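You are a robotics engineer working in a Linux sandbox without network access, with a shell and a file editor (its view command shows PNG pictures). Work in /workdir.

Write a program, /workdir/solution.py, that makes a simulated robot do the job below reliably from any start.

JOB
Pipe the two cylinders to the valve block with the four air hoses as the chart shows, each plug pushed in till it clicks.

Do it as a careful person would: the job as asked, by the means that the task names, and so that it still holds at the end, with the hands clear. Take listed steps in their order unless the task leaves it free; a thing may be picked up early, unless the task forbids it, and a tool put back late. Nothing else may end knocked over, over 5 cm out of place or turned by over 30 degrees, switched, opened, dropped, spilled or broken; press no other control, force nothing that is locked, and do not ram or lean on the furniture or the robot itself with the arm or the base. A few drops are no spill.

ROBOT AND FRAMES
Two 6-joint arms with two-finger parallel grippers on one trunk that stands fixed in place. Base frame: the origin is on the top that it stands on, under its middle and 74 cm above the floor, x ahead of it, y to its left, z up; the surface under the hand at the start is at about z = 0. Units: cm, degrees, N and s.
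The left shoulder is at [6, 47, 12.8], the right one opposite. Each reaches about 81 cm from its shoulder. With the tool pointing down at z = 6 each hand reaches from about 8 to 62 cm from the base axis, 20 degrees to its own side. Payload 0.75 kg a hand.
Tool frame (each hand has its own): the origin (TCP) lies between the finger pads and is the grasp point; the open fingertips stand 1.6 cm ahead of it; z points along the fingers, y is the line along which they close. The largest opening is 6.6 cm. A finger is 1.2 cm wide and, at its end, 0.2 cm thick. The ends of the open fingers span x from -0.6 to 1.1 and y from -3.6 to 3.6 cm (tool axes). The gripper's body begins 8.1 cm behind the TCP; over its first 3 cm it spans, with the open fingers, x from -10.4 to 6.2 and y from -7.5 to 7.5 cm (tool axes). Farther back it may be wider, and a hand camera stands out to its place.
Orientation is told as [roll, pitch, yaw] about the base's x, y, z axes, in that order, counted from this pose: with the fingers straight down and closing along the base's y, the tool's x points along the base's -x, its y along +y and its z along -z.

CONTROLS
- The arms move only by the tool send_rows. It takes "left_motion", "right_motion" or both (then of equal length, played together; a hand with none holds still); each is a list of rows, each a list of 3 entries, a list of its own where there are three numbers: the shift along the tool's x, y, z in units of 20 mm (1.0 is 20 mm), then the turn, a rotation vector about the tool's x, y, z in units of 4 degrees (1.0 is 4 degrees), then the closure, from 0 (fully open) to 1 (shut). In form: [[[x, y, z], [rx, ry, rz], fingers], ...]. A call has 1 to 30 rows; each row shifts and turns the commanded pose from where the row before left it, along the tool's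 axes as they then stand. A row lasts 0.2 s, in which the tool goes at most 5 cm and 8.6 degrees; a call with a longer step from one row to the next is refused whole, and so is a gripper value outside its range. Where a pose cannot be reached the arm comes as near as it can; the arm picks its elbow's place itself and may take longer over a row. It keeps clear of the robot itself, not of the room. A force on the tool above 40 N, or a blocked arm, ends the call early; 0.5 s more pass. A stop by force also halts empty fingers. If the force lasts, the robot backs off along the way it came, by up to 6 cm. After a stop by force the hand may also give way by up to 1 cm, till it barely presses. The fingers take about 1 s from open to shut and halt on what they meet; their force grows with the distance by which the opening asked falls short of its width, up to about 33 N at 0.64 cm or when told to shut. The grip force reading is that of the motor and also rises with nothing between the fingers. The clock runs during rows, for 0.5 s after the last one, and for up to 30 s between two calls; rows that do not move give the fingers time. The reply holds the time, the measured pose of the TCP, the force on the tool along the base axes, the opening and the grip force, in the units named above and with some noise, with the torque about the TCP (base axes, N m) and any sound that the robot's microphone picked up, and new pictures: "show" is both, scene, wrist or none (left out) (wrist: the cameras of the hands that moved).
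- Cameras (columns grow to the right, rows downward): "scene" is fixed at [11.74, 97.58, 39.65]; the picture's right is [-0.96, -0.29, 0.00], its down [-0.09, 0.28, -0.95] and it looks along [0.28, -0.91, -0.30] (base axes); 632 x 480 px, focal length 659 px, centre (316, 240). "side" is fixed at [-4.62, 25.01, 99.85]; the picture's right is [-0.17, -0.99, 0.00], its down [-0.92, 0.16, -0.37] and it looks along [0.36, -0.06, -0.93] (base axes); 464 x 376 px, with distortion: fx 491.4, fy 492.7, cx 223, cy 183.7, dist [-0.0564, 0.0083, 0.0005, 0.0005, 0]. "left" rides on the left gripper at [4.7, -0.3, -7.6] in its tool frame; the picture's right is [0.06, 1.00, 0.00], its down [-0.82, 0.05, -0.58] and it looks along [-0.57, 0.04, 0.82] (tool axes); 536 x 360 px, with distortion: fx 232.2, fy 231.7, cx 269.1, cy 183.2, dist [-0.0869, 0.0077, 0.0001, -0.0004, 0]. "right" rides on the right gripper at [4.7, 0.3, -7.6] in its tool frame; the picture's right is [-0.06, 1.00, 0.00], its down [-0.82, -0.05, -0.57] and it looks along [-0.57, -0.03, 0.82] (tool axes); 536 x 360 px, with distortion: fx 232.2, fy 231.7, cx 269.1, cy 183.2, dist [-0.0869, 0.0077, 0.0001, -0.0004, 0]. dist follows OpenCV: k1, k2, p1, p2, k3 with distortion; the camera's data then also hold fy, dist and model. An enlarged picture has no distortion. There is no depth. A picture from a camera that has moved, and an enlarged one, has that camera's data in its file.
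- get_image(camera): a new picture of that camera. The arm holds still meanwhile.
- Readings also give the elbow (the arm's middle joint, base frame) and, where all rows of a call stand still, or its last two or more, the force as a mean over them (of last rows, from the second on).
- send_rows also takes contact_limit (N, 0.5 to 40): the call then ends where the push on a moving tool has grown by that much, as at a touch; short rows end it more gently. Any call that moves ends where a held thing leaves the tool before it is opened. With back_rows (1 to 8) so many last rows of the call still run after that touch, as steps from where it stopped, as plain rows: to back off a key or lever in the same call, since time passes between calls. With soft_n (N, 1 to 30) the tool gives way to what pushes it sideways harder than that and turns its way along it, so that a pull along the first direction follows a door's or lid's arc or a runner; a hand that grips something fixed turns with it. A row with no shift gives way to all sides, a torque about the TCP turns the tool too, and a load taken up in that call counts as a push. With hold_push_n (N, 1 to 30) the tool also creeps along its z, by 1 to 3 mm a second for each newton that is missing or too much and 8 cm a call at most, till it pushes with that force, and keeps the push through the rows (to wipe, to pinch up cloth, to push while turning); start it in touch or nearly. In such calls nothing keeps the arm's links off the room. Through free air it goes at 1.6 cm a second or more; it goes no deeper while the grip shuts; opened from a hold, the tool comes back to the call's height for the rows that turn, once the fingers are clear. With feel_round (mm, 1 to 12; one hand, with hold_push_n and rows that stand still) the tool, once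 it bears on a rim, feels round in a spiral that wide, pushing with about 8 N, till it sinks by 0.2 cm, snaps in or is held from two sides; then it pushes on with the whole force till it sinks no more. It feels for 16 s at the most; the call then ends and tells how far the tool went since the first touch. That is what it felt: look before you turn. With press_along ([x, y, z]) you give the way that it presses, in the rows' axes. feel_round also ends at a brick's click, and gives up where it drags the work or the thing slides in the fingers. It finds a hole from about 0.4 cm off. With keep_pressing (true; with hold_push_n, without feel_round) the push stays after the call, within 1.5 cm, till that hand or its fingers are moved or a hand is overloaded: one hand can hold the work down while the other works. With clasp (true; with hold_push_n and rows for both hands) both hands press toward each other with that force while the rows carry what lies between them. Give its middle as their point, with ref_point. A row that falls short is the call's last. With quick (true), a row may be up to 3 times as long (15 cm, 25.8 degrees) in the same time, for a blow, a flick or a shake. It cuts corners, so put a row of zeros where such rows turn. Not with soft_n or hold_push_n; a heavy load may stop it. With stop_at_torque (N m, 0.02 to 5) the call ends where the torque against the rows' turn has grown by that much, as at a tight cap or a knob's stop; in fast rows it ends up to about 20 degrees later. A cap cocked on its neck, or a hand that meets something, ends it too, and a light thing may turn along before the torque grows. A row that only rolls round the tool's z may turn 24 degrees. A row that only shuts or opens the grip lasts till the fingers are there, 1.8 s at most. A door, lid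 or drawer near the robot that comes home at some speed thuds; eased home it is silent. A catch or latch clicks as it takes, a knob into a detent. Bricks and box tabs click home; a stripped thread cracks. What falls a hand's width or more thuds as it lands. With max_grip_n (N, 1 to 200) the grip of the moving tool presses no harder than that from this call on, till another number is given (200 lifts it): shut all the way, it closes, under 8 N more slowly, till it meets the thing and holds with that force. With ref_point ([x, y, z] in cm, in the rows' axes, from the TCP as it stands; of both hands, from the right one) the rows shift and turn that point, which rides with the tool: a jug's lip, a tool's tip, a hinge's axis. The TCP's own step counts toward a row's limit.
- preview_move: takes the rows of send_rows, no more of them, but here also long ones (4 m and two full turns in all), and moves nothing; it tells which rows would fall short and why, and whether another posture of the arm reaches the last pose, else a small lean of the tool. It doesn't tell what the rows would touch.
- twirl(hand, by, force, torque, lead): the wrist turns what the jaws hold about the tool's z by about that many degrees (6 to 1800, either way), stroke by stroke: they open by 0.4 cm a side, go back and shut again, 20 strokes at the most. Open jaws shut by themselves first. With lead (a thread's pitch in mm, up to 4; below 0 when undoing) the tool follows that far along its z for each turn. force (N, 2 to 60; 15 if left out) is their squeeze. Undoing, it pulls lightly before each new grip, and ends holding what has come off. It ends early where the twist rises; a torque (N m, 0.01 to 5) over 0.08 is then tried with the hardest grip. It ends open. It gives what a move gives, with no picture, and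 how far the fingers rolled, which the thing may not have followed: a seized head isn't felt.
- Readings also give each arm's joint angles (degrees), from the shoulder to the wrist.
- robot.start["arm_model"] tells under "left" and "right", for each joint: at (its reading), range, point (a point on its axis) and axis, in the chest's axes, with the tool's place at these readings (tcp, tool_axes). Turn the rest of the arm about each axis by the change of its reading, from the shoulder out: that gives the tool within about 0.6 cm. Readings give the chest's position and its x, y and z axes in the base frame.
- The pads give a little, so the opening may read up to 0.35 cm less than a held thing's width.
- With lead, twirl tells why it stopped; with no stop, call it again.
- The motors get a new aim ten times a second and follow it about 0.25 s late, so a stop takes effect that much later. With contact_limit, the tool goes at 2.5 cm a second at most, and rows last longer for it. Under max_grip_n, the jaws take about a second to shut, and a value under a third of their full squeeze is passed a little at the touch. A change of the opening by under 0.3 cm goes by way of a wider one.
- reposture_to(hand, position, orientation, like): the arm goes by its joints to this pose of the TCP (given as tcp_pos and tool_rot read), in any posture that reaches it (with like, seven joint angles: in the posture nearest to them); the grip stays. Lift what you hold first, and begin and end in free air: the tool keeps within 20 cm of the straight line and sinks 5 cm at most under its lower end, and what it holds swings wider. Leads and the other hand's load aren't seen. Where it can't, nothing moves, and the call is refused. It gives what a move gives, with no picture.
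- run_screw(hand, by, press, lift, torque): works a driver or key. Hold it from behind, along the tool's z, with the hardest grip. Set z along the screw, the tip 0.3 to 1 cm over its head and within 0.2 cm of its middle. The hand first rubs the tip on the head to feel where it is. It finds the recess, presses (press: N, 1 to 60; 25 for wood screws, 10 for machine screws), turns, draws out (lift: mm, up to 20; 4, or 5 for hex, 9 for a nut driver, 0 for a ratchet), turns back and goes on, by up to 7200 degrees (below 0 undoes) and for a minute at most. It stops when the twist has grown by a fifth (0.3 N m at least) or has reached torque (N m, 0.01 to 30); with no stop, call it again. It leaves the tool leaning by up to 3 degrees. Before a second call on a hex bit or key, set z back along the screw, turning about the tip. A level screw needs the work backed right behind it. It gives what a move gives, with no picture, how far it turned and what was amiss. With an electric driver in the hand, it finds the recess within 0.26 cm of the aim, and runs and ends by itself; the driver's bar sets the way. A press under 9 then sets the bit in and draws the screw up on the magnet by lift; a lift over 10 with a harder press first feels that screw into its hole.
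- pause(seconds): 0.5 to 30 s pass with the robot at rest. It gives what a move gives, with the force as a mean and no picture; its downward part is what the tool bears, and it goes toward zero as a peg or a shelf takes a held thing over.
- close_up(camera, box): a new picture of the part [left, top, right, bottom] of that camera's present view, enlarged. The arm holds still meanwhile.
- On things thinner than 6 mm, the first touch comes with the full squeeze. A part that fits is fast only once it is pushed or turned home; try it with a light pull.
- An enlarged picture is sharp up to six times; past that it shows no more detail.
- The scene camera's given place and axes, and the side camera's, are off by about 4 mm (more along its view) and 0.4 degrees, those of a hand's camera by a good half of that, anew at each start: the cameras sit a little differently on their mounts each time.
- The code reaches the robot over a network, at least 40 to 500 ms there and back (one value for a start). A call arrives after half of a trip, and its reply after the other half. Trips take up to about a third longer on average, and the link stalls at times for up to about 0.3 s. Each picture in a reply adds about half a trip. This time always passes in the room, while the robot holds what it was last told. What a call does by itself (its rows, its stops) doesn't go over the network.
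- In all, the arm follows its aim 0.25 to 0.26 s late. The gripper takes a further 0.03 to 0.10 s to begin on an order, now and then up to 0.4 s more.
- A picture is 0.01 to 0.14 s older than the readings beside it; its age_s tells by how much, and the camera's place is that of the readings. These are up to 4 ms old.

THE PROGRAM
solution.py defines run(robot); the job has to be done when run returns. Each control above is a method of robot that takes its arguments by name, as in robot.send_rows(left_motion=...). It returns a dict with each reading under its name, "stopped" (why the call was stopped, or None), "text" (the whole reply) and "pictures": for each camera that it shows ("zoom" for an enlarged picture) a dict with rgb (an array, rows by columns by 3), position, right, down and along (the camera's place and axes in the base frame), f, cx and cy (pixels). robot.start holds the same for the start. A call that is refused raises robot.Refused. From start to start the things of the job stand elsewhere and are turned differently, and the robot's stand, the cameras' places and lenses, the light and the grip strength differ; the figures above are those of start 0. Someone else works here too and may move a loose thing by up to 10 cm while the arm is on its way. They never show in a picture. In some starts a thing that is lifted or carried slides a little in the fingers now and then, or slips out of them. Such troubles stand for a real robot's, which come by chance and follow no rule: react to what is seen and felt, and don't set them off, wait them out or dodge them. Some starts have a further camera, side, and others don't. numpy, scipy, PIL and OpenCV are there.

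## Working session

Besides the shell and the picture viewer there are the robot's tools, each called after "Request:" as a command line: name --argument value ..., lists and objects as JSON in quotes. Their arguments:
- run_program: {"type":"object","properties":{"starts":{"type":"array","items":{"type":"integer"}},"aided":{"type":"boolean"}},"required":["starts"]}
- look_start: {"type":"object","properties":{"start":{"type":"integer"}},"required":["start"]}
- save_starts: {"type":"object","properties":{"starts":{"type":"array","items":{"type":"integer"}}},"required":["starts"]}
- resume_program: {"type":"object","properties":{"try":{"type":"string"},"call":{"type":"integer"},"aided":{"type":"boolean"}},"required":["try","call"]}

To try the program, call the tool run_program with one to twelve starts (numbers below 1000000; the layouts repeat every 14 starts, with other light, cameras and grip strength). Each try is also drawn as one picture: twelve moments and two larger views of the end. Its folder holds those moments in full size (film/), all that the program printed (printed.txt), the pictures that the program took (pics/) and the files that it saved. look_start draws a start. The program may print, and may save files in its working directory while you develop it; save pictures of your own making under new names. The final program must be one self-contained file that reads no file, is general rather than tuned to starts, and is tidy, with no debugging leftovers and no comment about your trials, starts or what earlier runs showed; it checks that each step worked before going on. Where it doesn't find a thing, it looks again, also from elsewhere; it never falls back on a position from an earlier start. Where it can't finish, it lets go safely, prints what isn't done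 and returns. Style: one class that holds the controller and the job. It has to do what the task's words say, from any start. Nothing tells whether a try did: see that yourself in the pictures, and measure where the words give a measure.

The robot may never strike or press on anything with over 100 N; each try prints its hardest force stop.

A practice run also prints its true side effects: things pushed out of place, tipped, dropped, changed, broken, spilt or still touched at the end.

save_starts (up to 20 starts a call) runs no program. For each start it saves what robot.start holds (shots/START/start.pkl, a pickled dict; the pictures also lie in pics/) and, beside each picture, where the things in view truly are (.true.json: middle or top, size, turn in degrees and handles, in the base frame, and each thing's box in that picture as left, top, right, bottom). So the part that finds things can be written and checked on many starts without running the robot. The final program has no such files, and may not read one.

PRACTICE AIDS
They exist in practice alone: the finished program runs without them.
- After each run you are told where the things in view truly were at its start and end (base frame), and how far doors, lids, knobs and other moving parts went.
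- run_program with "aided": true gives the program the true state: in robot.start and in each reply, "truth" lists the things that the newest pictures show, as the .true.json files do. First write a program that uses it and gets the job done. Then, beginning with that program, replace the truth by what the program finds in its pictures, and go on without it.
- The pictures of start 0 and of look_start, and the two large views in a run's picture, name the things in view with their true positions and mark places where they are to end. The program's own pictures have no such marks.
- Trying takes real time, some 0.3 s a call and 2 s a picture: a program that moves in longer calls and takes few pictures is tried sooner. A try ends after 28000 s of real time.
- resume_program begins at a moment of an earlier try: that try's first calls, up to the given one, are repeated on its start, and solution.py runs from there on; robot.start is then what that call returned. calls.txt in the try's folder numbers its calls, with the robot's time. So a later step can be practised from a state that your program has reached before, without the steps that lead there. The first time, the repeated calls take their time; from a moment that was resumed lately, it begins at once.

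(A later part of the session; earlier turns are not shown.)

```bash
cd /workdir; cat dev/p2_see.py
```

```text
from p1_geo import *


# Pictures. A view holds a white-balanced picture, its lens, and the camera's place and axes.

def camera_pose(picture):
    u, _, v = np.linalg.svd(np.array([picture['right'], picture['down'], picture['along']]).T)
    return np.array(picture['position'], float), u @ v


def bent(view, flat):
    k1, k2 = view.bend[:2]
    square = np.minimum((flat ** 2).sum(-1, keepdims=True), 4)
    return flat * (1 + square * (k1 + square * k2))


def project(view, points):
    local = (points - view.place) @ view.axes
    return bent(view, local[..., :2] / np.maximum(local[..., 2:], 0.1)) * view.focal + view.middle


def sight(view, pixels):
    """Directions in which the pixels look."""
    flat = seen = (pixels - view.middle) / view.focal
    for _ in range(12):
        flat = flat + seen - bent(view, flat)
    rays = np.concatenate([flat, np.ones_like(flat[..., :1])], -1) @ view.axes.T
    return rays / np.linalg.norm(rays, axis=-1, keepdims=True)


def on_plane(view, pixels, point, normal=UP):
    rays = sight(view, pixels)
    return view.place + rays * ((point - view.place) @ normal / (rays @ normal))[..., None]


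def sample(image, pixels):
    """The image's values at a two-dimensional array of pixels."""
    return cv2.remap(image, pixels.astype(np.float32), None, cv2.INTER_LINEAR, borderMode=cv2.BORDER_REPLICATE)


def in_picture(view, pixels, margin=0):
    return ((pixels >= margin) & (pixels <= np.array(view.rgb.shape[1::-1]) - 1 - margin)).all(-1)


def grey_gains(rgb):
    """The factors that take the colour cast out of a picture of mostly grey things."""
    logs = np.log(rgb[::2, ::2].reshape(-1, 3) + 2.0)
    logs = logs[(logs.mean(1) > np.log(55)) & (logs.max(1) < np.log(250))]
    casts = logs - logs.mean(1, keepdims=True)
    cast = np.median(casts, 0)
    for _ in range(3):
        off = np.linalg.norm(casts - cast, axis=1)
        cast = casts[off <= np.percentile(off, 60)].mean(0)
    return np.exp(-cast).astype(np.float32)


def tint(rgb, colour):
    """How much each pixel has of a colour: as a level that mixes linearly, and as a likeness from 0 to 1."""
    r, g, b = np.moveaxis(rgb, -1, 0)
    if colour == 'black':
        bright = rgb.max(-1)
        grey = np.clip(2 - (bright - rgb.min(-1)) / (0.25 * bright + 8), 0, 1)
        return -bright, np.clip(1.9 - bright / (0.42 * np.percentile(bright, 75) + 5), 0, 1) * grey
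    amount, purity, full = {'red': (r - (g + b) / 2, r - np.maximum(g, b) - abs(g - b), 0.3),
                            'yellow': ((r + g) / 2 - b, np.minimum(r, g) - b - abs(r - g) / 2, 0.35),
                            'blue': (b - r, np.minimum(b - r, 2 * (g - r)), 0.4)}[colour]
    return amount, np.clip(purity / (rgb.max(-1) + 8) / full * 1.3 - 0.3, 0, 1)


def outline(view, place_points, part, spacing=3.0):
    """Points on the silhouette of a turned part, in its own frame, with their outward normals in the picture."""
    points = turned(part)
    pixels = project(view, place_points(points))
    hull = cv2.convexHull(pixels.astype(np.float32), returnPoints=False).ravel()
    hull = np.r_[hull, hull[0]]
    sides = np.diff(pixels[hull], axis=0)
    lengths = np.linalg.norm(sides, axis=1) + 1e-9
    ends = np.r_[0, np.cumsum(lengths)]
    stops = np.linspace(0, ends[-1], int(np.clip(ends[-1] / spacing, 12, 300)), endpoint=False)
    side = np.searchsorted(ends, stops, 'right') - 1
    share = ((stops - ends[side]) / lengths[side])[:, None]
    normals = sides[side, ::-1] * [1, -1] / lengths[side, None]
    return points[hull[side]] * (1 - share) + points[hull[side + 1]] * share, normals, pixels[hull]


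def outside(pixels, hulls, margin=2.0):
    return np.array([all(cv2.pointPolygonTest(hull.astype(np.float32), tuple(map(float, pixel)), True) < -margin
                         for hull in hulls) for pixel in pixels], bool)


def find_edges(amount, likeness, pixels, normals, reach, sign):
    """How far along each normal the best edge lies, and its strength. The tinted side is inside for sign 1,
    outside for sign -1; for sign 0 any edge counts."""
    steps = np.arange(-reach - 3, reach + 3.1, 0.5)
    across = pixels[:, None] + normals[:, None] * steps[:, None]
    aside = normals[:, None, ::-1] * [1, -1]
    levels, likes = (sum(sample(image, across + aside * k) for k in (-1, 0, 1)) / 3 for image in (amount, likeness))
    fall = levels[:, 3:-7] - levels[:, 7:-3]
    change = np.clip((likes[:, :-10] - likes[:, 10:]) * sign, 0, 1) if sign else np.ones_like(fall)
    fall = np.maximum(fall * sign, 0) if sign else abs(fall)
    rows = np.arange(len(pixels))
    peaks = (fall[:, 1:-1] >= fall[:, :-2]) & (fall[:, 1:-1] >= fall[:, 2:])
    best = 1 + (peaks * (np.sqrt(fall) * change)[:, 1:-1] / (1 + (steps[6:-6] / reach) ** 2)).argmax(1)
    before, at, after = (fall[rows, best + k] for k in (-1, 0, 1))
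    fine = np.clip((after - before) / (2 * np.maximum(2 * at - before - after, 1e-3)), -1, 1)
    strength = np.minimum(at / 12, 1) * np.minimum(change[rows, best] * 2, 1) * peaks[rows, best - 1]
    return steps[5 + best] + fine / 2, strength


def fit_parts(view, colour, parts, centre, frame, spread, start=np.zeros(5), reaches=(8, 5, 3, 2), hidden=()):
    """Fits turned parts, given as (profile, sign of the edge, weight), to the picture's edges. The five
    unknowns are shifts along the frame's axes and tilts about its last two; spread is how far each may be off."""
    amount, likeness = tint(view.rgb, colour)
    grey = view.rgb.mean(-1)

    def placed(x, points):
        return centre + (x[:3] + points @ turn([0, x[3], x[4]]).T) @ frame.T

    x = np.array(start, float)
    for reach in reaches:
        found, covers = [], list(hidden)
        for profile, sign, weight in parts:
            points, normals, hull = outline(view, lambda p: placed(x, p), profile)
            pixels = project(view, placed(x, points))
            offsets, strength = find_edges(amount if sign else grey, likeness, pixels, normals, reach, sign)
            shown = in_picture(view, pixels, 4) & outside(pixels, hidden if sign else covers)
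            found.append((points, normals, pixels + normals * offsets[:, None], strength * shown * weight))
            covers.append(hull)
        points, normals, edges, weights = (np.concatenate(column) for column in zip(*found))

        def misses(x):
            return ((project(view, placed(x, points)) - edges) * normals).sum(1)

        for _ in range(4):
            miss = misses(x)
            trust = np.sqrt(weights / (1 + (miss / (0.25 * reach)) ** 2)) / 0.9
            pull = 1 / spread / np.sqrt(1 + (x / spread / 2) ** 2)
            slopes = np.array([(misses(x + d) - miss) * 1e3 for d in np.eye(5) / 1e3]).T
            x = x - np.linalg.lstsq(np.vstack([slopes * trust[:, None], np.diag(pull)]),
                                    np.r_[miss * trust, x * pull], rcond=None)[0]
    agree = (weights * (abs(misses(x)) < 1.2))[:len(found[0][0])]
    return SimpleNamespace(centre=placed(x, np.zeros(3)), along=frame @ turn([0, x[3], x[4]])[:, 0],
                           support=agree.mean(), hulls=covers[len(hidden):], dbg=(edges, weights, misses(x)))


def best_start(view, colour, profile, centre, frame, trials, margin=3.0):
    """Of the trial poses, given as for fit_parts, the one whose silhouette best encloses the colour."""
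    likeness = cv2.GaussianBlur(tint(view.rgb, colour)[1], (0, 0), margin / 2)
    points, normals, _ = outline(view, lambda p: centre + p @ frame.T, profile, 2 * margin)
    turns = Rotation.from_rotvec(trials[:, 2:] * [0, 1, 1], degrees=True).as_matrix()
    pixels = project(view, centre + (trials[:, None, :3] + points @ turns.transpose(0, 2, 1)) @ frame.T)
    scores = (sample(likeness, pixels - normals * margin) - sample(likeness, pixels + normals * margin)).mean(1)
    return trials[scores.argmax()]


def trial_poses(*spans):
    return np.array(np.meshgrid(*spans)).reshape(5, -1).T.astype(float)


def fit_held_plug(view, colour, centre, along):
    """The plug between the fingers. The view, the expected pose and the result are in the tool's frame."""
    frame = frame_of(along, np.eye(3)[1])
    trials = trial_poses(np.arange(-1.6, 1.61, 0.08), np.arange(-0.2, 0.21, 0.1), np.arange(-0.9, 0.91, 0.3), (-20, 0, 20), 0)
    start = best_start(view, colour, BARREL, centre, frame, trials)
    return fit_parts(view, colour, ((BARREL, 1, 1), (FERRULE, 0, 0.5), (PIN, 0, 0.5)), centre, frame,
                     np.array([1, 0.1, 0.5, 5, 2]), start * [1, 1, 1, 0.5, 1])


def fit_port(view, top, doubt, hidden=()):
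    """The middle of the port that is expected at top."""
    frame = frame_of(UP, np.cross(UP, top - view.place))
    span = np.linspace(-doubt, doubt, int(doubt * 20) + 1)
    start = best_start(view, 'blue', COLLAR, top, frame, trial_poses(span, span, 0, 0, 0))
    return fit_parts(view, 'blue', ((COLLAR, 1, 1), (MOUTH, -1, 1)), top, frame,
                     np.array([0.1, 0.25, 0.2, 0.3, 0.3]), start, hidden=hidden)


def fit_lying_plug(view, colour, centre, along, doubt, hidden=()):
    """The loose plug that is expected at centre, seen from above."""
    frame = frame_of(along, np.cross(UP, along))
    span = np.linspace(-doubt, doubt, 13)
    start = best_start(view, colour, BARREL, centre, frame, trial_poses(span, span, 0, 0, np.arange(-18, 19, 6)))
    return fit_parts(view, colour, ((BARREL, 1, 1), (FERRULE, 0, 0.5), (PIN, 0, 0.3)), centre, frame,
                     np.array([1, 1, 0.4, 2, 10]), start, hidden=hidden)


def covered(view, solids, grow=0):
    """A picture that is 1 where one of the convex solids shows."""
    mask = np.zeros(view.rgb.shape[:2], np.uint8)
    for points in solids:
        ahead = points[(points - view.place) @ view.axes[:, 2] > 0.8]
        if len(ahead) > 2:
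            pixels = np.clip(project(view, ahead), -5000, 5000).astype(np.int32)
            cv2.fillConvexPoly(mask, cv2.convexHull(pixels), 1)
    return cv2.dilate(mask, np.ones((2 * grow + 1,) * 2, np.uint8)).astype(np.float32)


def find_lying_plugs(view, colour, hidden, doubtful, cell=0.16):
    """Plugs of a colour on the table as (score, centre, along): a barrel with a hose at one end only.
    The picture is masked where hidden, and counts less where doubtful."""
    corner = np.r_[view.place[:2] - 36, PLUG_RADIUS]
    steps = np.arange(0, 72, cell)
    table = corner + np.stack([*np.meshgrid(steps, steps), np.zeros((len(steps),) * 2)], -1)
    pixels = project(view, table)
    slant = (table - view.place) @ view.axes
    shown = in_picture(view, pixels) & (slant[..., 2] > 0.55 * np.linalg.norm(slant, axis=-1))
    shown &= sample(hidden, pixels) < 0.5
    if not shown.any():
        return []
    flat = sample(view.rgb, pixels)
    amount, likeness = tint(flat, colour)
    if colour == 'black':
        filled = np.where(shown, -amount, np.median(-amount[shown])).clip(0, 255).astype(np.uint8)
        amount, least, cut = 1 + amount / (cv2.medianBlur(filled, 45) + 1.0), 0.55, 0.6
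        amount = ndimage.grey_closing(amount, 3)
        likeness = 1 - np.max([tint(flat, other)[1] for other in COLOURS[1:]], 0)
    else:
        likeness, least, cut = ndimage.maximum_filter(likeness, 3), 15, 0.45
    strongest = ndimage.maximum_filter(cv2.GaussianBlur(amount * likeness * shown, (0, 0), 1.5), 13)
    likeness = (np.clip((amount / np.maximum(strongest, least) - cut) / 0.25, 0, 1) * likeness * shown).astype(np.float32)
    global DBG; DBG = flat, likeness, corner
    blobs = cv2.GaussianBlur(likeness, (0, 0), 0.45 / cell)
    peaks = np.argwhere((blobs == ndimage.maximum_filter(blobs, 9)) & (blobs > 0.45))[:, ::-1]
    peaks = peaks[np.argsort(-blobs[peaks[:, 1], peaks[:, 0]])[:60]]
    shifts = (np.arange(-4, 5) + 1j * np.arange(-4, 5)[:, None]).ravel()
    headings = np.exp(1j * np.radians(np.arange(0, 360, 8)))
    found = []
    for peak in peaks:
        middles, ways = (a.reshape(-1, 1) for a in np.meshgrid(peak[0] + 1j * peak[1] + shifts, headings))

        def seen(along, across):
            spots = middles + ways * (np.array(along)[:, None] + 1j * np.array(across)).ravel() / cell
            return sample(likeness, np.stack([spots.real, spots.imag], -1)).reshape(-1, len(along), len(across))

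        def line(sign):
            return seen(sign * np.array([2.5, 3.0, 3.5, 4.0]), np.arange(-0.6, 0.61, 0.2)).max(2).mean(1)

        body = seen((-1.1, -0.7, -0.3, 0.2, 0.6, 1), (-0.42, 0, 0.42))
        barrel = np.min([part.mean((1, 2)) for part in (body[:, :3], body[:, 3:], body[..., ::2])], 0)
        beside = seen((-0.9, -0.3, 0.3, 0.9), (-1, 1)).mean((1, 2)) + seen((-1.8, 1.65), (-0.55, 0.55)).mean((1, 2))
        scores = barrel - 0.6 * beside + 0.25 * (line(-1) - line(1)) - 0.2 * seen((-1.8, -1.6), (-0.15, 0, 0.15)).min((1, 2))
        best = scores.argmax()
        middle, way = middles[best, 0] * cell, ways[best, 0]
        centre = corner + [middle.real, middle.imag, 0]
        score = scores[best] - 0.25 * sample(doubtful, project(view, centre[None, None]))[0, 0]
        found.append((score, centre, np.array([way.real, way.imag, 0])))
    found.sort(key=lambda plug: -plug[0])
    return [plug for k, plug in enumerate(found)
            if plug[0] > 0.5 and all(np.linalg.norm(plug[1] - better[1]) > 1.2 for better in found[:k])]


def find_fingertips(brightest, expected):
    """The outer corners of the two open fingers, in a picture that holds each pixel's brightest value."""
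    corners = []
    for (u, v), inward in zip(expected, (1, -1)):
        offsets = np.stack(np.meshgrid(np.arange(-22, 22, 0.25), np.arange(-22, 22, 0.25)), -1)
        patch = sample(brightest, offsets + [u, v])
        dark = patch < (np.percentile(patch, 8) + np.percentile(patch, 60)) / 2
        labels = ndimage.label(ndimage.binary_opening(dark, iterations=2))[0]
        finger = offsets[labels == np.bincount(labels[labels > 0]).argmax()]
        corners.append(finger[(finger @ [0.54 * inward, -0.84]).argmax()] + [u, v])
    return np.array(corners)


def find_rings(view):
    """Pixels of the holes in all blue rings."""
    r, b = view.rgb[..., 0], view.rgb[..., 2]
    blue = cv2.GaussianBlur((b - r) / (b + r + 30), (0, 0), 0.6)
    holes = []
    for threshold in (0.2, 0.27, 0.14):
        labels = ndimage.label(blue > threshold)[0]
        for number, box in enumerate(ndimage.find_objects(labels), 1):
            ring = labels[box] == number
            disc = ndimage.binary_fill_holes(ring)
            if not 35 < disc.sum() < 3000 or not 0 < (disc & ~ring).sum() < 0.35 * disc.sum():
                continue
            pixels = np.argwhere(disc)
            short, long = 2 * np.sqrt(np.linalg.eigvalsh(np.cov(pixels.T)))
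            depth = np.maximum(0.9 * np.median(blue[box][ring]) - blue[box], 1e-6)
            hole = np.array(ndimage.center_of_mass(depth * (ndimage.binary_dilation(disc & ~ring) & disc)))
            round_enough = short > 0.4 * long and disc.sum() > 0.9 * np.pi * short * long
            centred = np.linalg.norm(hole - pixels.mean(0)) < 0.45 * long
            hole = hole[::-1] + [box[1].start, box[0].start]
            if round_enough and centred and all(np.linalg.norm(hole - other) > 3 for other in holes):
                holes.append(hole)
    return np.array(holes).reshape(-1, 2)


def match_pattern(seen, model, most_turn, most_shift, tolerance):
    """Pairs (model index, seen index) for the similarity that lays most model points on seen ones."""
    seen, model = seen[:, 0] + 1j * seen[:, 1], model[:, 0] + 1j * model[:, 1]
    best, pairs = 0, []
    for a, b in zip(*np.triu_indices(len(model), 1)):
        for i, j in zip(*np.nonzero(~np.eye(len(seen), dtype=bool))):
            scale = (seen[j] - seen[i]) / (model[b] - model[a])
            shift = abs(seen[i] - model[a])
            if abs(np.log(abs(scale) + 1e-9)) > 0.25 or abs(np.angle(scale, deg=True)) > most_turn or shift > most_shift:
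                continue
            gaps = abs((seen[i] + (model - model[a]) * scale)[:, None] - seen)
            allowed = tolerance + 0.08 * np.minimum(abs(model - model[a]), abs(model - model[b]))
            score = np.maximum(1 - (gaps.min(1) / allowed) ** 2, 0).sum() - 0.3 * shift / most_shift
            if score > best:
                best = score
                pairs = [(k, n) for k, n in enumerate(gaps.argmin(1))
                         if gaps[k, n] < allowed[k] and gaps[:, n].argmin() == k]
    return pairs
```

```bash
cd /workdir; cat dev/p3_arm.py
```

```text
from p2_see import *


class Arm:
    """Drives the left arm and does the job. Poses are true ones: the readings corrected by the calibration."""

    def __init__(self, robot):
        self.robot = robot
        self.now = robot.start
        self.closure = 0.0
        self.lag = np.zeros(6)
        self.body = np.vstack([lattice(*box) for box in HAND_BOXES])
        picture = robot.start['pictures']['left']
        self.gains = grey_gains(picture['rgb'])
        place, axes = self.reading('left')
        camera_place, camera_axes = camera_pose(picture)
        self.told_mount = axes.T @ (camera_place - place), axes.T @ camera_axes
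        self.sightings = []
        self.fingertips = None
        self.adopt(np.r_[np.zeros(11), 23, 15, 0])
        self.chart_place, self.chart_axes = self.on_plate(CHART_EDGE, 0), self.plate_axes
        self.wanted, self.seated = {}, {}
        self.held = None
        self.clicks = self.pops = 0

    def note(self, *words):
        pass

    # Moving

    def call(self, name, **arguments):
        reply = getattr(self.robot, name)(**arguments)
        if 'left_tcp_pos' in reply:
            self.now = reply
        for line in reply['text'].splitlines():
            if line.startswith('heard'):
                self.clicks += 'snap' in line
                self.pops += 'pop' in line
        return reply

    def reading(self, hand):
        axes = Rotation.from_euler('xyz', self.now[hand + '_tool_rot'], degrees=True).as_matrix()
        return np.array(self.now[hand + '_tcp_pos']), axes @ FINGERS_DOWN

    def joints(self):
        return inverse(*self.reading('left')) + self.offsets

    def pose(self):
        return forward(self.joints())

    def force(self):
        return np.array(self.now['left_ft_force'])

    def posture(self, place, axes):
        """The joint angles for a pose, or None where it is not within easy reach."""
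        q = inverse(place, axes)
        read = q - self.offsets
        wrist = place - axes[:, 2] * HAND - SHOULDER
        easy = ((read > JOINT_LOW + 4).all() and (read < JOINT_HIGH - 3).all() and read[2] > 24 and read[4] > 18
                and np.hypot(*wrist[:2]) > 12)
        return q if easy else None

    def send(self, hand, poses, closure, **options):
        place, axes = self.reading(hand)
        rows = []
        for next_place, next_axes in poses:
            rows.append([(axes.T @ (next_place - place) / 2).tolist(),
                         (turn_between(axes, next_axes) / 4).tolist(), closure])
            place, axes = next_place, next_axes
        for first in range(0, len(rows), 30):
            reply = self.call('send_rows', **{hand + '_motion': rows[first:first + 30]}, **options)
            if reply['stopped']:
                self.lag = np.zeros(6)
                raise RuntimeError(reply['stopped'])
        return reply

    def follow(self, postures, **options):
        """Runs through postures. A joint that turns back is first led across the play of its friction.
        The lag is how far each joint's command lies ahead of the joint."""
        last = self.joints()
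        play = before = np.clip(self.lag, -JOINT_PLAY, JOINT_PLAY)
        aims = []
        for q in postures:
            play = np.where(abs(q - last) > 0.03, np.sign(q - last) * JOINT_PLAY, play)
            aims.append(forward(q - self.offsets + play - before))
            last = q
        reply = self.send('left', aims, self.closure, **options)
        self.lag = self.lag + play - before + last - self.joints() if len(aims) == 1 else play
        return reply

    def relax(self):
        """Takes the command back to where the arm is, so that it no longer presses on anything."""
        self.send('left', [forward(self.joints() - self.offsets - self.lag)], self.closure)
        self.lag = np.zeros(6)

    def line(self, place, axes=None, step=3.0, **options):
        start = self.pose()
        poses = poses_between(start, (place, start[1] if axes is None else axes), step)
        return self.follow([inverse(*pose) for pose in poses], **options)

    def shift(self, by, **options):
        return self.line(self.pose()[0] + by, **options)

    def grip(self, opening):
        self.closure = 1 - opening / FULL_OPENING
        return self.follow([self.joints()])

    def where(self, point):
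        place, axes = self.pose()
        return place + axes @ point

    def nudge(self, point, by):
        """A small move of a point of the tool. The wrist, whose joints stick and slip, is left as it is."""
        q = self.joints()
        change = carry_wrist(q, self.where(point) + by, point) - q
        return self.follow([q + change * (abs(change) > JOINT_SLIGHT)])

    def dip(self, point):
        """How a point of the tool moves, and the shoulder turns, for 1 cm that the shoulder alone lowers it."""
        change = np.eye(6)[1] / 10
        place, axes = forward(self.joints() + change)
        way = place + axes @ point - self.where(point)
        return way / -way[2], change / -way[2]

    def creep(self, point, target, height, within=0.06, tries=6):
        """Brings a point of the tool to a height from which the shoulder alone lowers it on to the target."""
        for _ in range(tries):
            way = self.dip(point)[0]
            miss = target - way * height - self.where(point)
            if np.linalg.norm(miss + way * miss[2]) < within and abs(miss[2]) < 0.1 + within:
                break
            self.nudge(point, miss * min(1, 1.5 / np.linalg.norm(miss)))

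    def leg(self, start, end, arches):
        """Postures between two others: the wrist's joints turn evenly, the TCP runs straight or in an arch."""
        first, last = forward(start)[0], forward(end)[0]
        best = None
        for arch in arches:
            postures = [carry_wrist(start + (end - start) * t,
                                    first + (last - first) * t + UP * arch * min(1, 4 * t, 4 - 4 * t))
                        for t in np.linspace(0, 1, 21)[1:]]
            free = min(min(self.room(*forward(q), 3)) for q in postures[1:-2])
            if not ((postures - self.offsets > JOINT_LOW) & (postures - self.offsets < JOINT_HIGH)).all():
                free -= 10
            if best is None or free > best[0] + 0.3:
                best = free, postures
            if free > 2:
                break
        if best[0] < 2: self.note('leg', round(best[0], 1), end.round())
        return best[1]

    def travel(self, *goals, arches=(0, 4, 8, 14), step=3.0):
        path = [self.joints()]
        for goal in goals:
            end = self.posture(*goal)
            if end is None:
                raise RuntimeError('a pose on the way is out of reach')
            path += self.leg(path[-1], end, arches)
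        postures, last = [], forward(path[0])
        for a, b in zip(path, path[1:]):
            for t in np.arange(1, 13) / 12:
                q = a + (b - a) * t
                pose = forward(q)
                if np.linalg.norm(pose[0] - last[0]) > step or np.linalg.norm(turn_between(last[1], pose[1])) > 6:
                    postures.append(q)
                    last = pose
        return self.follow(postures + [path[-1]])

    # Room to move

    def on_plate(self, x, y, z=0.0):
        return self.origin + self.plate_axes @ [x, y, z]

    def over_plate(self, x, y, z, yaw, tilt, roll=0):
        return self.on_plate(x, y, z), self.plate_axes @ tool_axes(yaw, tilt, roll)

    def port(self, name):
        return self.on_plate(*PORTS[name], PORT_TOP)

    def clearance(self, points):
        """Distance of each point from the fittings, the chart and the robot's own post and base."""
        local = (points - self.origin) @ self.plate_axes
        boxes = np.vstack([FITTINGS] + [[x - 0.7, x + 0.7, y - 0.7, y + 0.7, PORT_TOP, 9]
                                        for x, y in (PORTS[name] for name in self.seated)])
        out = np.maximum(boxes[:, 0::2] - local[:, None], local[:, None] - boxes[:, 1::2])
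        fittings = (np.linalg.norm(np.maximum(out, 0), axis=2) + np.minimum(out.max(2), 0)).min(1)
        board = (points - self.chart_place) @ self.chart_axes @ spin(1, CHART_LEAN)
        chart = np.maximum.reduce([-board[:, 0], abs(board[:, 1]) - CHART_HALF_WIDTH, board[:, 2] - CHART_LENGTH])
        post = np.hypot(points[:, 0], points[:, 1]) - 6
        base = np.hypot(*(points - SHOULDER)[:, :2].T) - np.where(points[:, 2] < 10, 11, 7)
        return np.minimum.reduce([fittings, chart, post, base])

    def room(self, place, axes, opening):
        body = place + self.body @ axes.T
        fingers = place + finger_points(opening).reshape(-1, 3) @ axes.T
        return min(self.clearance(body).min(), body[:, 2].min()), self.clearance(fingers).min()

    # Looking and calibrating

    def look(self, at=None, times=1.0):
        """A view of the hand's camera, enlarged round a place where one is given."""
        if at is None:
            picture = self.call('get_image', camera='left')['pictures']['left']
        else:
            whole = self.placed(self.view_of(self.robot.start['pictures']['left']), self.joints() - self.offsets)
            size = np.array(whole.rgb.shape[1::-1])
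            half = size / times / 2
            middle = np.clip(project(whole, at), half, size - half)
            box = [int(edge) for edge in (*(middle - half), *(middle + half))]
            picture = self.call('close_up', camera='left', box=box)['pictures']['zoom']
        return self.view_of(picture)

    def view_of(self, picture):
        place, axes = camera_pose(picture)
        axes = axes @ self.told_mount[1].T
        view = SimpleNamespace(rgb=picture['rgb'] * self.gains, bend=picture.get('dist', (0, 0)),
                               focal=np.array([picture['f'], picture.get('fy', picture['f'])]),
                               middle=np.array([picture['cx'], picture['cy']]))
        return self.placed(view, inverse(place - axes @ self.told_mount[0], axes))

    def placed(self, view, read):
        place, axes = forward(read + self.offsets)
        return SimpleNamespace(**{**vars(view), 'read': read, 'tool': (place, axes),
                                  'place': place + axes @ self.mount[0], 'axes': axes @ self.mount[1]})

    def in_hand(self, view):
        return SimpleNamespace(**{**vars(view), 'place': self.mount[0], 'axes': self.mount[1]})

    def adopt(self, x):
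        """Takes a calibration: five joint offsets, the camera's shift and turn, the plate's place and yaw."""
        self.calibration = x
        self.offsets = np.r_[0, x[:5]]
        self.mount = self.told_mount[0] + x[5:8], turn(x[8:11]) @ self.told_mount[1]
        self.origin, self.plate_axes = np.r_[x[11:13], 0], spin(2, x[13])

    def calibrate(self):
        """Fits the calibration to all sightings and returns their typical miss in pixels."""
        spread = np.r_[0.7, 0.7, 4, 4, 4, [0.25] * 3, [0.3] * 3, 1e3, 1e3, 1e3]

        def misses(x):
            self.adopt(x)
            parts = [project(self.placed(view, view.read), np.array([self.port(name) for name in names])) - pixels
                     for view, names, pixels in self.sightings]
            if self.fingertips is not None:
                parts.append((project(self.in_hand(self.sightings[0][0]), FINGERTIPS) - self.fingertips) / 2)
            return np.concatenate(parts).ravel()

        fit = least_squares(lambda x: np.r_[misses(x) / 0.4, x / spread], self.calibration, loss='soft_l1', f_scale=2)
        return np.percentile(abs(misses(fit.x)), 75)

    def sight_ports(self, view):
        """Names the rings in a view and calibrates with them."""
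        first = not self.sightings
        pixels = find_rings(view)
        seen = on_plane(view, pixels, UP * PORT_TOP)
        pairs = match_pattern(seen, np.array([self.port(name) for name in PORTS]), *((60, 30) if first else (15, 6)), 0.5)
        if len(pairs) < (6 if first else 5):
            return False
        self.sightings.append((view, [list(PORTS)[k] for k, _ in pairs], pixels[[n for _, n in pairs]]))
        miss = self.calibrate()
        self.note('ports', len(pairs), round(miss, 2), self.calibration)
        return True

    def find_plate(self):
        self.closure = 0.0
        for x, y in ((22, 17), (28, 17), (17, 20), (24, 27), (26, 7), (34, 17)):
            self.travel((np.array([x, y, 30.0]), FINGERS_DOWN))
            view = self.look()
            gains = grey_gains(view.rgb)
            self.gains, view.rgb = self.gains * gains, view.rgb * gains
            if self.sight_ports(view):
                break
        else:
            raise RuntimeError('the plate was not found')
        self.chart_place, self.chart_axes = self.on_plate(CHART_EDGE, 0), self.plate_axes
        brightest = view.rgb.max(-1)
        for spot in CALIBRATION_POSES:
            if self.posture(*self.over_plate(*spot)) is not None:
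                self.travel(self.over_plate(*spot), step=3.5)
                view = self.look()
                self.sight_ports(view)
                brightest = np.maximum(brightest, view.rgb.max(-1))
        self.fingertips = find_fingertips(brightest, project(self.in_hand(view), FINGERTIPS))
        miss = self.calibrate()
        self.note('calibrated', len(self.sightings), round(miss, 2), self.calibration)
        if len(self.sightings) < 4 or miss > 1.5:
            raise RuntimeError('the arm could not be calibrated on the ports')
```

```bash
cd /workdir; cat dev/p4_job.py
```

```text
from p3_arm import *


class Job(Arm):

    # The chart

    def on_chart(self, spots):
        """Points of the board, given as (to the left, up the board)."""
        return self.chart_place + np.insert(spots, 0, 0, axis=-1) @ (self.chart_axes @ spin(1, CHART_LEAN)).T

    def sight_chart(self, view):
        """Finds the chart by its eight dots and returns the colour of each port, or None."""
        inks = np.dstack([cv2.GaussianBlur(tint(view.rgb, colour)[1], (0, 0), view.focal[0] / 130) for colour in COLOURS])
        probes = np.array(list(CHART_DOTS.values()))[:, None] + [[0, 0], [0.9, 0.9], [0.9, -0.9], [-0.9, 0.9], [-0.9, -0.9]]
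        local = (self.on_chart(probes) - self.chart_place).reshape(-1, 3)
        best = np.zeros(3)
        for reach, count in ((np.array([9, 9, 24]), 25), (np.array([1, 1, 4]), 11)):
            trials = best + lattice(*np.c_[-reach, reach], (count, count, count))
            turns = Rotation.from_rotvec(trials * UP, degrees=True).as_matrix()
            points = self.chart_place + (trials * (1 - UP))[:, None] + local @ turns.transpose(0, 2, 1)
            seen = sample(inks, project(view, points)).reshape(len(trials), 2, 4, 5, 4)
            dots = seen[..., 0, :] - seen[..., 1:, :].mean(-2)
            winner = dots.max(2).sum((1, 2)).argmax()
            best = trials[winner]
        picks = [linear_sum_assignment(-group) for group in dots[winner]]
        weakest = min(group[pick].min() for group, pick in zip(dots[winner], picks))
        self.note('chart', best, round(weakest, 2))
        if weakest < 0.35:
            return None
        self.chart_place, self.chart_axes = self.chart_place + best * (1 - UP), spin(2, best[2]) @ self.chart_axes
        return dict(zip(CHART_DOTS, (COLOURS[k] for pick in picks for k in pick[1])))

    def read_chart(self):
        for spot in CHART_POSES:
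            if self.posture(*self.over_plate(*spot)) is not None:
                self.travel(self.over_plate(*spot))
                colours = self.sight_chart(self.look(self.on_chart(np.array([0.0, 17.0])), 1.4))
                if colours:
                    return colours
        raise RuntimeError('the chart could not be read')

    # Taking a plug

    def fingers_in(self, view):
        return view.tool[0] + finger_points(self.now['left_gripper_width']) @ view.tool[1].T

    def loose_plugs(self, view, colour):
        corners = self.on_chart(lattice((-CHART_HALF_WIDTH, CHART_HALF_WIDTH), (0.6, CHART_LENGTH), (0, 0), (9, 9, 1))[:, :2])
        ports = [self.port(name) + box_corners([-0.9, 0.9, -0.9, 0.9, -0.5, 2.8 * (name in self.seated)]) for name in PORTS]
        hidden = np.maximum(covered(view, [corners, *ports]), covered(view, self.fingers_in(view), 3))
        fittings = covered(view, [self.origin + box_corners(box) @ self.plate_axes.T for box in FITTINGS])
        self.dbg = hidden
        return find_lying_plugs(view, colour, hidden, fittings)

    def plan_grasp(self, centre, along, least_opening=2.0):
        """The easiest way to take a lying plug, or None. The jaws may stand skew; they turn the plug as they shut."""
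        best = None
        for skew in (0, 12, -12, 22, -22, 32, -32, 42, -42):
            opening = least_opening + abs(skew) * 0.04
            aim = spin(2, skew) @ along
            for angle in (GRIP_ANGLE, 65, 55):
                for lean in (0, 8, -8, 16, -16):
                    cost = abs(angle - GRIP_ANGLE) * 0.15 + lean ** 2 * 0.012 + abs(skew) * 0.1
                    axes = turn(aim, lean) @ grip_axes(aim, np.cross(aim, UP), angle)
                    place = centre - along * 0.15 - axes[:, 2] * GRIP_AHEAD
                    if best and cost > best.cost or any(self.posture(place + UP * z, axes) is None for z in (0, 7)):
                        continue
                    body, fingers = self.room(place, axes, opening)
                    cost += 3 * max(0, 1.4 - body) + 3 * max(0, 0.6 - fingers)
                    if body > 0.5 and fingers > -0.1 and (best is None or cost < best.cost):
                        best = SimpleNamespace(cost=cost, place=place, axes=axes, opening=opening, skew=skew, angle=angle)
        return best

    def rise(self):
        place, axes = self.pose()
        for height in (TRAVEL_HEIGHT, 14, 11):
            goal = np.r_[place[:2], height]
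            if place[2] < height - 1 and self.posture(goal, axes) is not None:
                return [(goal, axes)]
        return []

    def measure_lying(self, colour, centre, along, doubt):
        """Measures a plug from close by, and how much of other hoses lies beside its barrel, ahead of it and behind."""
        view = self.look(centre, 3)
        hulls = [cv2.convexHull(project(view, finger[:12]).astype(np.float32)) for finger in self.fingers_in(view)]
        fit = fit_lying_plug(view, colour, centre, along, doubt, hulls)
        if fit.support < 0.18:
            self.note('lying', None, view=view, fits=[fit])
            return None
        fit.along = unit(fit.along * (1 - UP))
        axes = frame_of(fit.along, np.cross(UP, fit.along))
        free = 1 - covered(view, [*self.fingers_in(view), fit.centre + turned(BARREL) @ axes.T], 3)
        inks = {other: tint(view.rgb, other)[1] * free for other in COLOURS}

        def clutter(lengthwise, across, colours):
            spots = fit.centre + lattice(lengthwise, across, (-0.35, -0.35), (9, 25, 1)) @ axes.T
            seen = np.max([sample(inks[other], project(view, spots.reshape(25, 9, 3))) for other in colours], 0)
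            return (seen > 0.5).mean() * np.ptp(across)

        others = [other for other in COLOURS if other != colour]
        fit.beside = clutter((-0.9, 0.9), (-1.4, 1.4), COLOURS)
        fit.ahead, fit.behind = clutter((2.3, 3.3), (-0.7, 0.7), others), clutter((-3.3, -2.3), (-0.7, 0.7), others)
        self.note('lying', fit.centre, fit.along, round(fit.support, 2), 'clutter', np.array([fit.beside, fit.ahead, fit.behind]), view=view, fits=[fit])
        return fit

    def part_hoses(self, plug, ahead):
        """Sets the nearly shut fingers down at one end of a plug and opens them, to sweep other hoses aside."""
        grasp = self.plan_grasp(plug.centre + plug.along * (3.2 if ahead else -2.9), plug.along, 3.6)
        if grasp is None or grasp.skew:
            return
        between = UP * GRIP_AHEAD
        aim = grasp.place + grasp.axes @ between
        self.closure = 1 - 0.7 / FULL_OPENING
        self.line(grasp.place + UP * 2.2, grasp.axes, step=1.0)
        self.set_down(between, aim)
        self.grip(4.4)
        self.shift(UP * 4)

    def set_down(self, point, aim):
        self.creep(point, aim + UP * 1.0, 0.4, within=0.15, tries=2)
        for height in (0.6, 0, -0.05):
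            self.nudge(point, aim + UP * height - self.where(point))
        self.note('down', self.where(point) - aim)

    def close_in(self, colour, centre, along):
        """Brings the open hand over a plug and measures it from there. It may have been moved meanwhile."""
        ends = [True, False]
        for _ in range(6):
            grasp = self.plan_grasp(centre, along)
            if grasp is None:
                return None
            self.closure = 0.0
            self.travel(*self.rise() * int(np.linalg.norm(self.pose()[0] - centre) > 12), (grasp.place + UP * 7, grasp.axes))
            seen = [(score - 0.03 * np.linalg.norm(at - centre), at, way)
                    for score, at, way in self.loose_plugs(self.look(), colour)]
            score, at, way = max(seen, key=lambda plug: plug[0], default=(0, centre, along))
            self.note('near', round(score, 2), at, way)
            if score < 0.55:
                return None
            if np.linalg.norm(at - centre) < 2 and angle_between(way, along) < 25:
                plug = self.measure_lying(colour, at, way, 0.6)
                if plug is None or plug.beside < 0.08 or not ends:
                    return plug
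                self.part_hoses(plug, ends.pop(-1 if plug.ahead > plug.behind + 0.05 else 0))
            centre, along = at, way
        return None

    def check_hold(self, colour, view=None):
        """Measures the plug between the fingers."""
        if not 0.95 < self.now['left_gripper_width'] < 1.4:
            raise RuntimeError('the plug is not between the fingers')
        view = self.in_hand(view or self.look(self.where(HELD_CENTRE), 2.5))
        fit = fit_held_plug(view, colour, *((self.held.centre, self.held.along) if self.held else (HELD_CENTRE, HELD_ALONG)))
        fit.tip = fit.centre + fit.along * PLUG_HALF
        self.note('held', fit.centre - HELD_CENTRE, round(angle_between(fit.along, UP), 1), round(fit.along[1] * 57, 1), round(fit.support, 2), view=view, fits=[fit])
        if fit.support < 0.15:
            raise RuntimeError('the plug is not seen between the fingers')
        if not 38 < angle_between(fit.along, UP) < 85 or np.linalg.norm(fit.centre - HELD_CENTRE) > 1:
            raise RuntimeError('the plug has slipped in the fingers')
        self.held = fit

    def take(self, colour, plug):
        grasp = self.plan_grasp(plug.centre, plug.along)
        if grasp is None:
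            raise RuntimeError('the plug is out of reach')
        self.note('grasp', round(grasp.cost, 1), grasp.skew, grasp.angle)
        self.closure = 1 - grasp.opening / FULL_OPENING
        self.line(grasp.place + UP * 2.2, grasp.axes, step=1.0)
        closer = self.measure_lying(colour, plug.centre, plug.along, 0.3)
        centre = closer.centre if closer and closer.support > 0.6 * plug.support else plug.centre
        self.set_down(UP * GRIP_AHEAD, np.r_[centre[:2], max(centre[2], 0.4)] - plug.along * 0.15)
        self.grip(0)
        self.draw_clear()
        self.shift(UP * 7)
        self.check_hold(colour)

    def draw_clear(self):
        pass

    def fetch(self, colour):
        """Looks for a loose plug of a colour from one place after another and takes it. Of two, the left one."""
        mistaken = []
        for spot in SURVEY_POSES:
            if self.posture(*self.over_plate(*spot)) is None:
                continue
            self.closure = 0.0
            self.travel(*self.rise(), self.over_plate(*spot))
            choice = []
            for score, centre, along in self.loose_plugs(self.look(), colour)[:4]:
                grasp = self.plan_grasp(centre, along)
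                self.note('plug', round(score, 2), (centre - self.origin) @ self.plate_axes, round(heading_of(along)), grasp and round(grasp.cost, 1))
                if grasp and score > 0.7 and all(np.linalg.norm(centre - other) > 1 for other in mistaken):
                    choice.append((min(score, 1.05) + 0.003 * centre[1] - 0.02 * grasp.cost, centre, along))
            if choice:
                _, centre, along = max(choice, key=lambda plug: plug[0])
                plug = self.close_in(colour, centre, along)
                if plug:
                    return self.take(colour, plug)
                mistaken.append(centre)
        raise RuntimeError(f'no loose {colour} plug was found within reach')

    def first_reachable(self, poses):
        for pose in poses:
            if self.posture(*pose) is not None and min(self.room(*pose, 3)) > 1:
                return [pose]
        return []

    def swing_tail(self, name):
        """Poses that let the hose hang and then trail, so that its free end comes to lie where the hand can take it."""
        axes = self.pose()[1]
        x, y, z, heading = {'1': (10, 31, 42, 68), 'LIFT DOWN': (16, 26, 37, 52)}.get(name, (16, 26, 37, 44))
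        trail = np.array(PORTS[name]) + level(heading)[:2] * 16
        poses = self.first_reachable((self.on_plate(13 + dx, 30, 20), axes) for dx in (0, 3, 6))
        for spot in ((x - 3, y + 2, z, -20, 18), (x, y, z, 45, 22), (*trail, 22, 40, 22)):
            poses += self.first_reachable(self.over_plate(*np.add(spot, (dx, 0, 0, 0, tilt)))
                                          for dx in (0, 2, 4, 7) for tilt in (0, 8, 16))
        return poses

    # Plugging in

    def entry_axes(self, heading):
        return grip_axes(-UP, np.cross(UP, level(heading))) @ grip_axes(self.held.along, np.eye(3)[1]).T

    def plan_entry(self, name):
        """The heading of the hand for pushing the held plug straight down into a port."""
        best = None
        wanted = -100 if name.startswith('LID') else -25
        for heading in range(-120, 46, 5):
            axes = self.entry_axes(heading)
            place = self.port(name) + UP * 1.2 - axes @ self.held.centre
            back = place - axes[:, 2] * 4
            postures = [self.posture(spot, axes) for spot in (place, back, back + UP * 9, place + UP * 10)]
            if any(q is None for q in postures):
                continue
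            body, fingers = self.room(place, axes, 2.4)
            cost = (abs(heading - wanted) * 0.02 + 2 * max(0, 2.5 - body) + 3 * max(0, 0.6 - fingers)
                    + max(0, 1.5 - self.room(back, axes, 2.4)[0]) + 0.1 * max(0, 35 - postures[0][4]))
            if body > 0.3 and fingers > 0 and (best is None or cost < best[0]):
                best = cost, heading
        self.note('entry', name, best)
        if best is None:
            raise RuntimeError('the plug sits too awkwardly in the fingers')
        return best[1]

    def hover(self, top, heading, height):
        axes = self.entry_axes(heading)
        return top + UP * height - axes @ self.held.tip, axes

    def sight_port(self, name, top, doubt):
        """Measures the held plug and the port under it in one picture and returns the port's middle."""
        view = self.look((self.where(self.held.centre - self.held.along) + top) / 2, 2.2)
        self.check_hold(self.wanted[name], view)
        fit = fit_port(view, top, doubt, self.held.hulls)
        self.note('port', fit.centre - self.port(name), round(fit.support, 2), 'tip', self.where(self.held.tip) - fit.centre, 'tilt', self.pose()[1] @ self.held.along * 57, view=view, fits=[self.held, fit])
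        return fit.centre if fit.support > 0.3 else top

    def enter(self, top):
        """Lowers the pin into the port, feeling round for it if need be. Tells whether it is in."""
        tip = self.held.tip
        for step in (0.45 + (self.where(tip) - top)[2], 0.25, 0.25, 0.25):
            self.follow([self.joints() + self.dip(tip)[1] * step])
            self.note('sunk', self.where(tip) - top)
            if (top - self.where(tip))[2] > 0.3 or self.force()[2] > 5.5:
                break
        if (top - self.where(tip))[2] < 0.3:
            self.call('send_rows', left_motion=[[[0, 0, 0], [0, 0, 0], 1]] * 5, hold_push_n=7, feel_round=3,
                      press_along=(self.reading('left')[1].T @ -UP).tolist())
            self.lag = np.zeros(6)
            self.note('FELT', self.where(tip) - top)
        miss = self.where(tip) - top
        return miss[2] < -0.3 and np.hypot(*miss[:2]) < 0.6

    def press(self, top, clicks):
        """Presses the plug down till it clicks."""
        tip = self.held.tip
        for _ in range(12):
            miss = top - self.where(tip)
            if self.clicks > clicks or self.force()[2] > 24 or miss[2] > 1.6:
                break
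            self.nudge(tip, 0.5 * miss * (1 - UP) - UP * 0.4)

    def insert(self, name, via):
        heading = self.plan_entry(name)
        top = self.port(name)
        place, axes = self.hover(top, heading, 9)
        self.travel(*via, (place - level(heading) * 2, axes))
        self.check_hold(self.wanted[name])
        heading = self.plan_entry(name)
        self.line(*self.hover(top, heading, 1.8), step=2.0)
        clicks = self.clicks
        for _ in range(3):
            top = self.sight_port(name, top, 0.6)
            if angle_between(self.pose()[1] @ self.held.along, -UP) > 3:
                self.line(*self.hover(top, self.plan_entry(name), 1.2), step=1.0)
            self.creep(self.held.tip, top, 0.7, within=0.2, tries=3)
            top = self.sight_port(name, top, 0.3)
            self.creep(self.held.tip, top, 0.35)
            self.note('aim', self.where(self.held.tip) - top)
            if self.enter(top):
                self.press(top, clicks)
            self.note('RESULT', name, self.clicks > clicks, self.where(self.held.tip) - top, self.lag)
            self.relax()
            if self.clicks > clicks:
                break
            self.sight_port(name, top, 0.3)
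            for _ in range(3):
                self.nudge(self.held.tip, UP * np.clip((top - self.where(self.held.tip))[2] + 1.4, 0, 1.2))
        else:
            raise RuntimeError(f'the plug did not click into {name}')
        self.look(self.where(self.held.tip), 2.2)
        self.seated[name] = self.wanted[name]
        self.held = None
        self.grip(2.4)
        self.shift(-self.pose()[1][:, 2] * 4, step=1.5)
        self.look(top + UP, 2)
        self.shift(UP * 9)

    # The job

    def let_go(self, name):
        """Lays down what the hand may hold, where it can be taken again, and leaves the hand open in free air."""
        self.held = None
        self.relax()
        if self.closure == 1 and self.now['left_gripper_width'] > 0.3:
            other = [port for port, colour in self.seated.items() if colour == self.wanted[name]]
            y = min(PORTS[other[0]][1] + 20, 30) if other else 26
            axes = self.plate_axes @ grip_axes(level(80), np.cross(level(80), UP))
            poses = [pose for z in (TRAVEL_HEIGHT, 2.2)
                     for pose in self.first_reachable((self.on_plate(x, y, z), axes) for x in (16, 18, 14))]
            self.travel(*self.rise(), *poses)
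        self.grip(3)
        self.shift(UP * 6)

    def connect(self, name):
        colour = self.wanted[name]
        self.fetch(colour)
        self.insert(name, self.rise() if colour in self.seated.values() else self.swing_tail(name))

    def run(self):
        self.send('right', poses_between(self.reading('right'), (np.array([25, -40, 25.0]), FINGERS_DOWN), 3), 0.0)
        self.find_plate()
        self.wanted = self.read_chart()
        for name in ORDER:
            for _ in range(3):
                try:
                    self.connect(name)
                    break
                except RuntimeError as trouble:
                    self.note('TROUBLE', trouble)
                    self.let_go(name)
        self.closure = 0.0
        for spot in ((-1, 8, 26, 0, -5), (-10, 6, 24, -20, 30), (8, 0, 24, 0, -15)):
            for pose in self.first_reachable([self.over_plate(*spot)]):
                self.travel(pose)
                self.look()
        print('DONE', self.seated, self.pops)
```

```bash
cd /workdir; cat dev/devlog.py dev/off2.py dev/t_lying.py dev/ed.py dev/fits.py dev/tag.py; ls runs
```

```text
import sys,pickle,inspect,os
from p4_job import *
np.set_printoptions(precision=2,suppress=True,linewidth=170,legacy='1.25')
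SKIP={'call','send','follow','line','shift','grip','nudge','travel','look','<lambda>','<genexpr>','<listcomp>'}
def overlay(v,fits,txt):
    im=np.clip((np.maximum(v.rgb,0)/255)**.7*255,0,255).astype(np.uint8).copy()
    for f in fits:
        for h in f.hulls: cv2.polylines(im,[(h*16).astype(np.int32)],True,(0,255,0),1,cv2.LINE_AA,4)
    cv2.putText(im,txt,(3,15),0,.5,(255,0,255),2);return im
class Logged:
    MAXT=3
    def __init__(s,robot): s.log=[];s.fits=[];s.truth=[];super().__init__(robot)
    def note(s,*w,view=None,fits=()):
        print('    >',*w)
        if w[0]=='TROUBLE':
            s.troubles=getattr(s,'troubles',0)+1
            if s.troubles>=s.MAXT: raise KeyboardInterrupt
        if view is not None: s.fits.append((len(s.log),w[0],cv2.imencode('.jpg',overlay(view,fits,f'{len(s.log)} {w[0]}')[...,::-1])[1]))
    def call(s,name,**k):
        st=[];f=sys._getframe(1)
        while f:
            if f.f_code.co_name not in SKIP and '/dev/' in f.f_code.co_filename: st.append(f.f_code.co_name)
            f=f.f_back
        o=super().call(name,**k);o=dict(o);o['tag']='<'.join(st[:2]);o['call']=name;o['args']=k;o['cal']=s.calibration;o['seated']=dict(s.seated);o['chart']=(s.chart_place,s.chart_axes);s.log.append(o)
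        ex=[l[:70] for l in o['text'].split('\n') if l.startswith(('heard','the left tool went'))]
        if 'left_tcp_pos' in o and name!='get_image':
            p,R=s.pose();print(len(s.log),o['tag'],o['time'],((p-s.origin)@s.plate_axes),'F',o['left_ft_force'],'w',o['left_gripper_width'],(o['stopped'] or '')[:90],ex or '')
        else:
            T=o.get('truth') or [];P=s.where(HELD_CENTRE);tr=[t for t in T if t['name'].endswith('plug') and 'hose' in t['name']]
            ch=[(t['centre'],t['yaw']) for t in T if t['name']=='air line chart' and abs(t['yaw']+90)>.5]
            row=min((18.3,23.3,28.3),key=lambda r:abs(r-s.origin[0]));P=(P-s.origin)@s.plate_axes
            tr=sorted(((t['name'].split()[0],(np.array(t['centre'])-[row,15,0]).round(1),t['tilt']) for t in tr),key=lambda t:np.linalg.norm(t[1]-P))[:1]
            print(len(s.log),'PIC',o['tag'],*tr,ch or '',ex or '')
        return o
    def go(s):
        try: s.run()
        except KeyboardInterrupt: print('ABORT')
        finally: pickle.dump(s.log,open('log.pkl','wb'));pickle.dump(s.fits,open('fits.pkl','wb'))
class X(Logged,Job): pass
from devlog import *
import glob
from lib import mont,load
def logof(run): return pickle.load(open(sorted(glob.glob(f'/workdir/runs/{run}*'))[0]+'/log.pkl','rb'))
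def restore(run,cls=Job):
    L=logof(run);n=int(sorted(glob.glob(f'/workdir/runs/{run}*'))[0].split('start')[1]);a=cls(SimpleNamespace(start=load(n%14)));a.note=lambda *w,**k:None
    a.gains=grey_gains([o for o in L if o.get('pictures')][1]['pictures']['left']['rgb'])
    a.adopt(L[-1]['cal']);a.chart_place,a.chart_axes=a.on_plate(CHART_EDGE,0),a.plate_axes
    return a,L
def at(a,L,i):
    a.now=[x for x in L[:i] if 'left_gripper_width' in x][-1];a.seated=L[i-1]['seated'];a.adopt(L[i-1]['cal'])
    return a.view_of(list(L[i-1]['pictures'].values())[0])
from off2 import *
a,L=restore(sys.argv[1]);a.note=lambda *w,**k:print(*w)
for i,o in enumerate(L,1):
    if o['tag'].startswith('measure_lying<close'):
        v=at(a,L,i);P=a.where(HELD_CENTRE)
        tr=sorted([t for t in o['truth'] if t['name'].endswith('plug')],key=lambda t:np.linalg.norm((t['centre']-P)[:2]))[0]
        a.look=lambda *x:v;print(i,tr['name'],end=' ')
        a.measure_lying(tr['name'].split()[0],np.r_[P[:2],.65],unit(a.pose()[1][:,0]*[1,1,0]),.9)
def sub(f,a,b,n=1):
    s=open(f).read();assert a in s,(f,a);open(f,'w').write(s.replace(a,b,n))
def cut(f,a,b,new):
    s=open(f).read();i=s.index(a);j=s.index(b,i);open(f,'w').write(s[:i]+new+s[j:])
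import sys,re
from lib import *
a=sys.argv;F=pickle.load(open(sorted(glob.glob(f'/workdir/runs/{a[1]}*'))[0]+'/fits.pkl','rb'))
lo,hi=map(int,a[3].split(':'));crop=len(a)>5
ims=[cv2.imdecode(j,1)[...,::-1] for i,k,j in F if re.search(a[2],k) and lo<=i<=hi]
if crop: ims=[np.vstack([im[:20,:200],im[:,168:368]]) for im in ims]
print(len(ims));mont(ims[:int(a[4])*(3 if not crop else 3)],int(a[4]),'/workdir/v/a.png')
import sys,re
from lib import *
def pics(run,pat,cam=None):
    L=pickle.load(open(sorted(glob.glob(f'/workdir/runs/{run}*'))[0]+'/log.pkl','rb'))
    for i,o in enumerate(L):
        if re.search(pat,o['tag']):
            for k,p in o.get('pictures',{}).items():
                if cam is None or k in cam: yield i+1,o,k,p
if __name__=='__main__':
    ims=[];a=sys.argv
    lo,hi=(map(int,a[5].split(':')) if len(a)>5 else (0,9999))
    for i,o,k,p in pics(a[1],a[2],a[3].split(',')):
        if not lo<=i<=hi: continue
        im=p['rgb'].copy()
        if k=='scene': im=im[:400,100:520].copy()
        cv2.putText(im,f"{i} {o['tag']}",(3,15),0,.55,(255,0,255),2);ims.append(im)
    mont(ims[:16],int(a[4]),'/workdir/v/a.png');print(len(ims))
002_start0
003_start7
004_start7
005_start7
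006_start7
007_start13
007_start7
008_start13
009_start13
010_start13
011_start1
011_start10
012_start1
012_start10
012_start4
013_start0
013_start10
014_start7
015_start7
```

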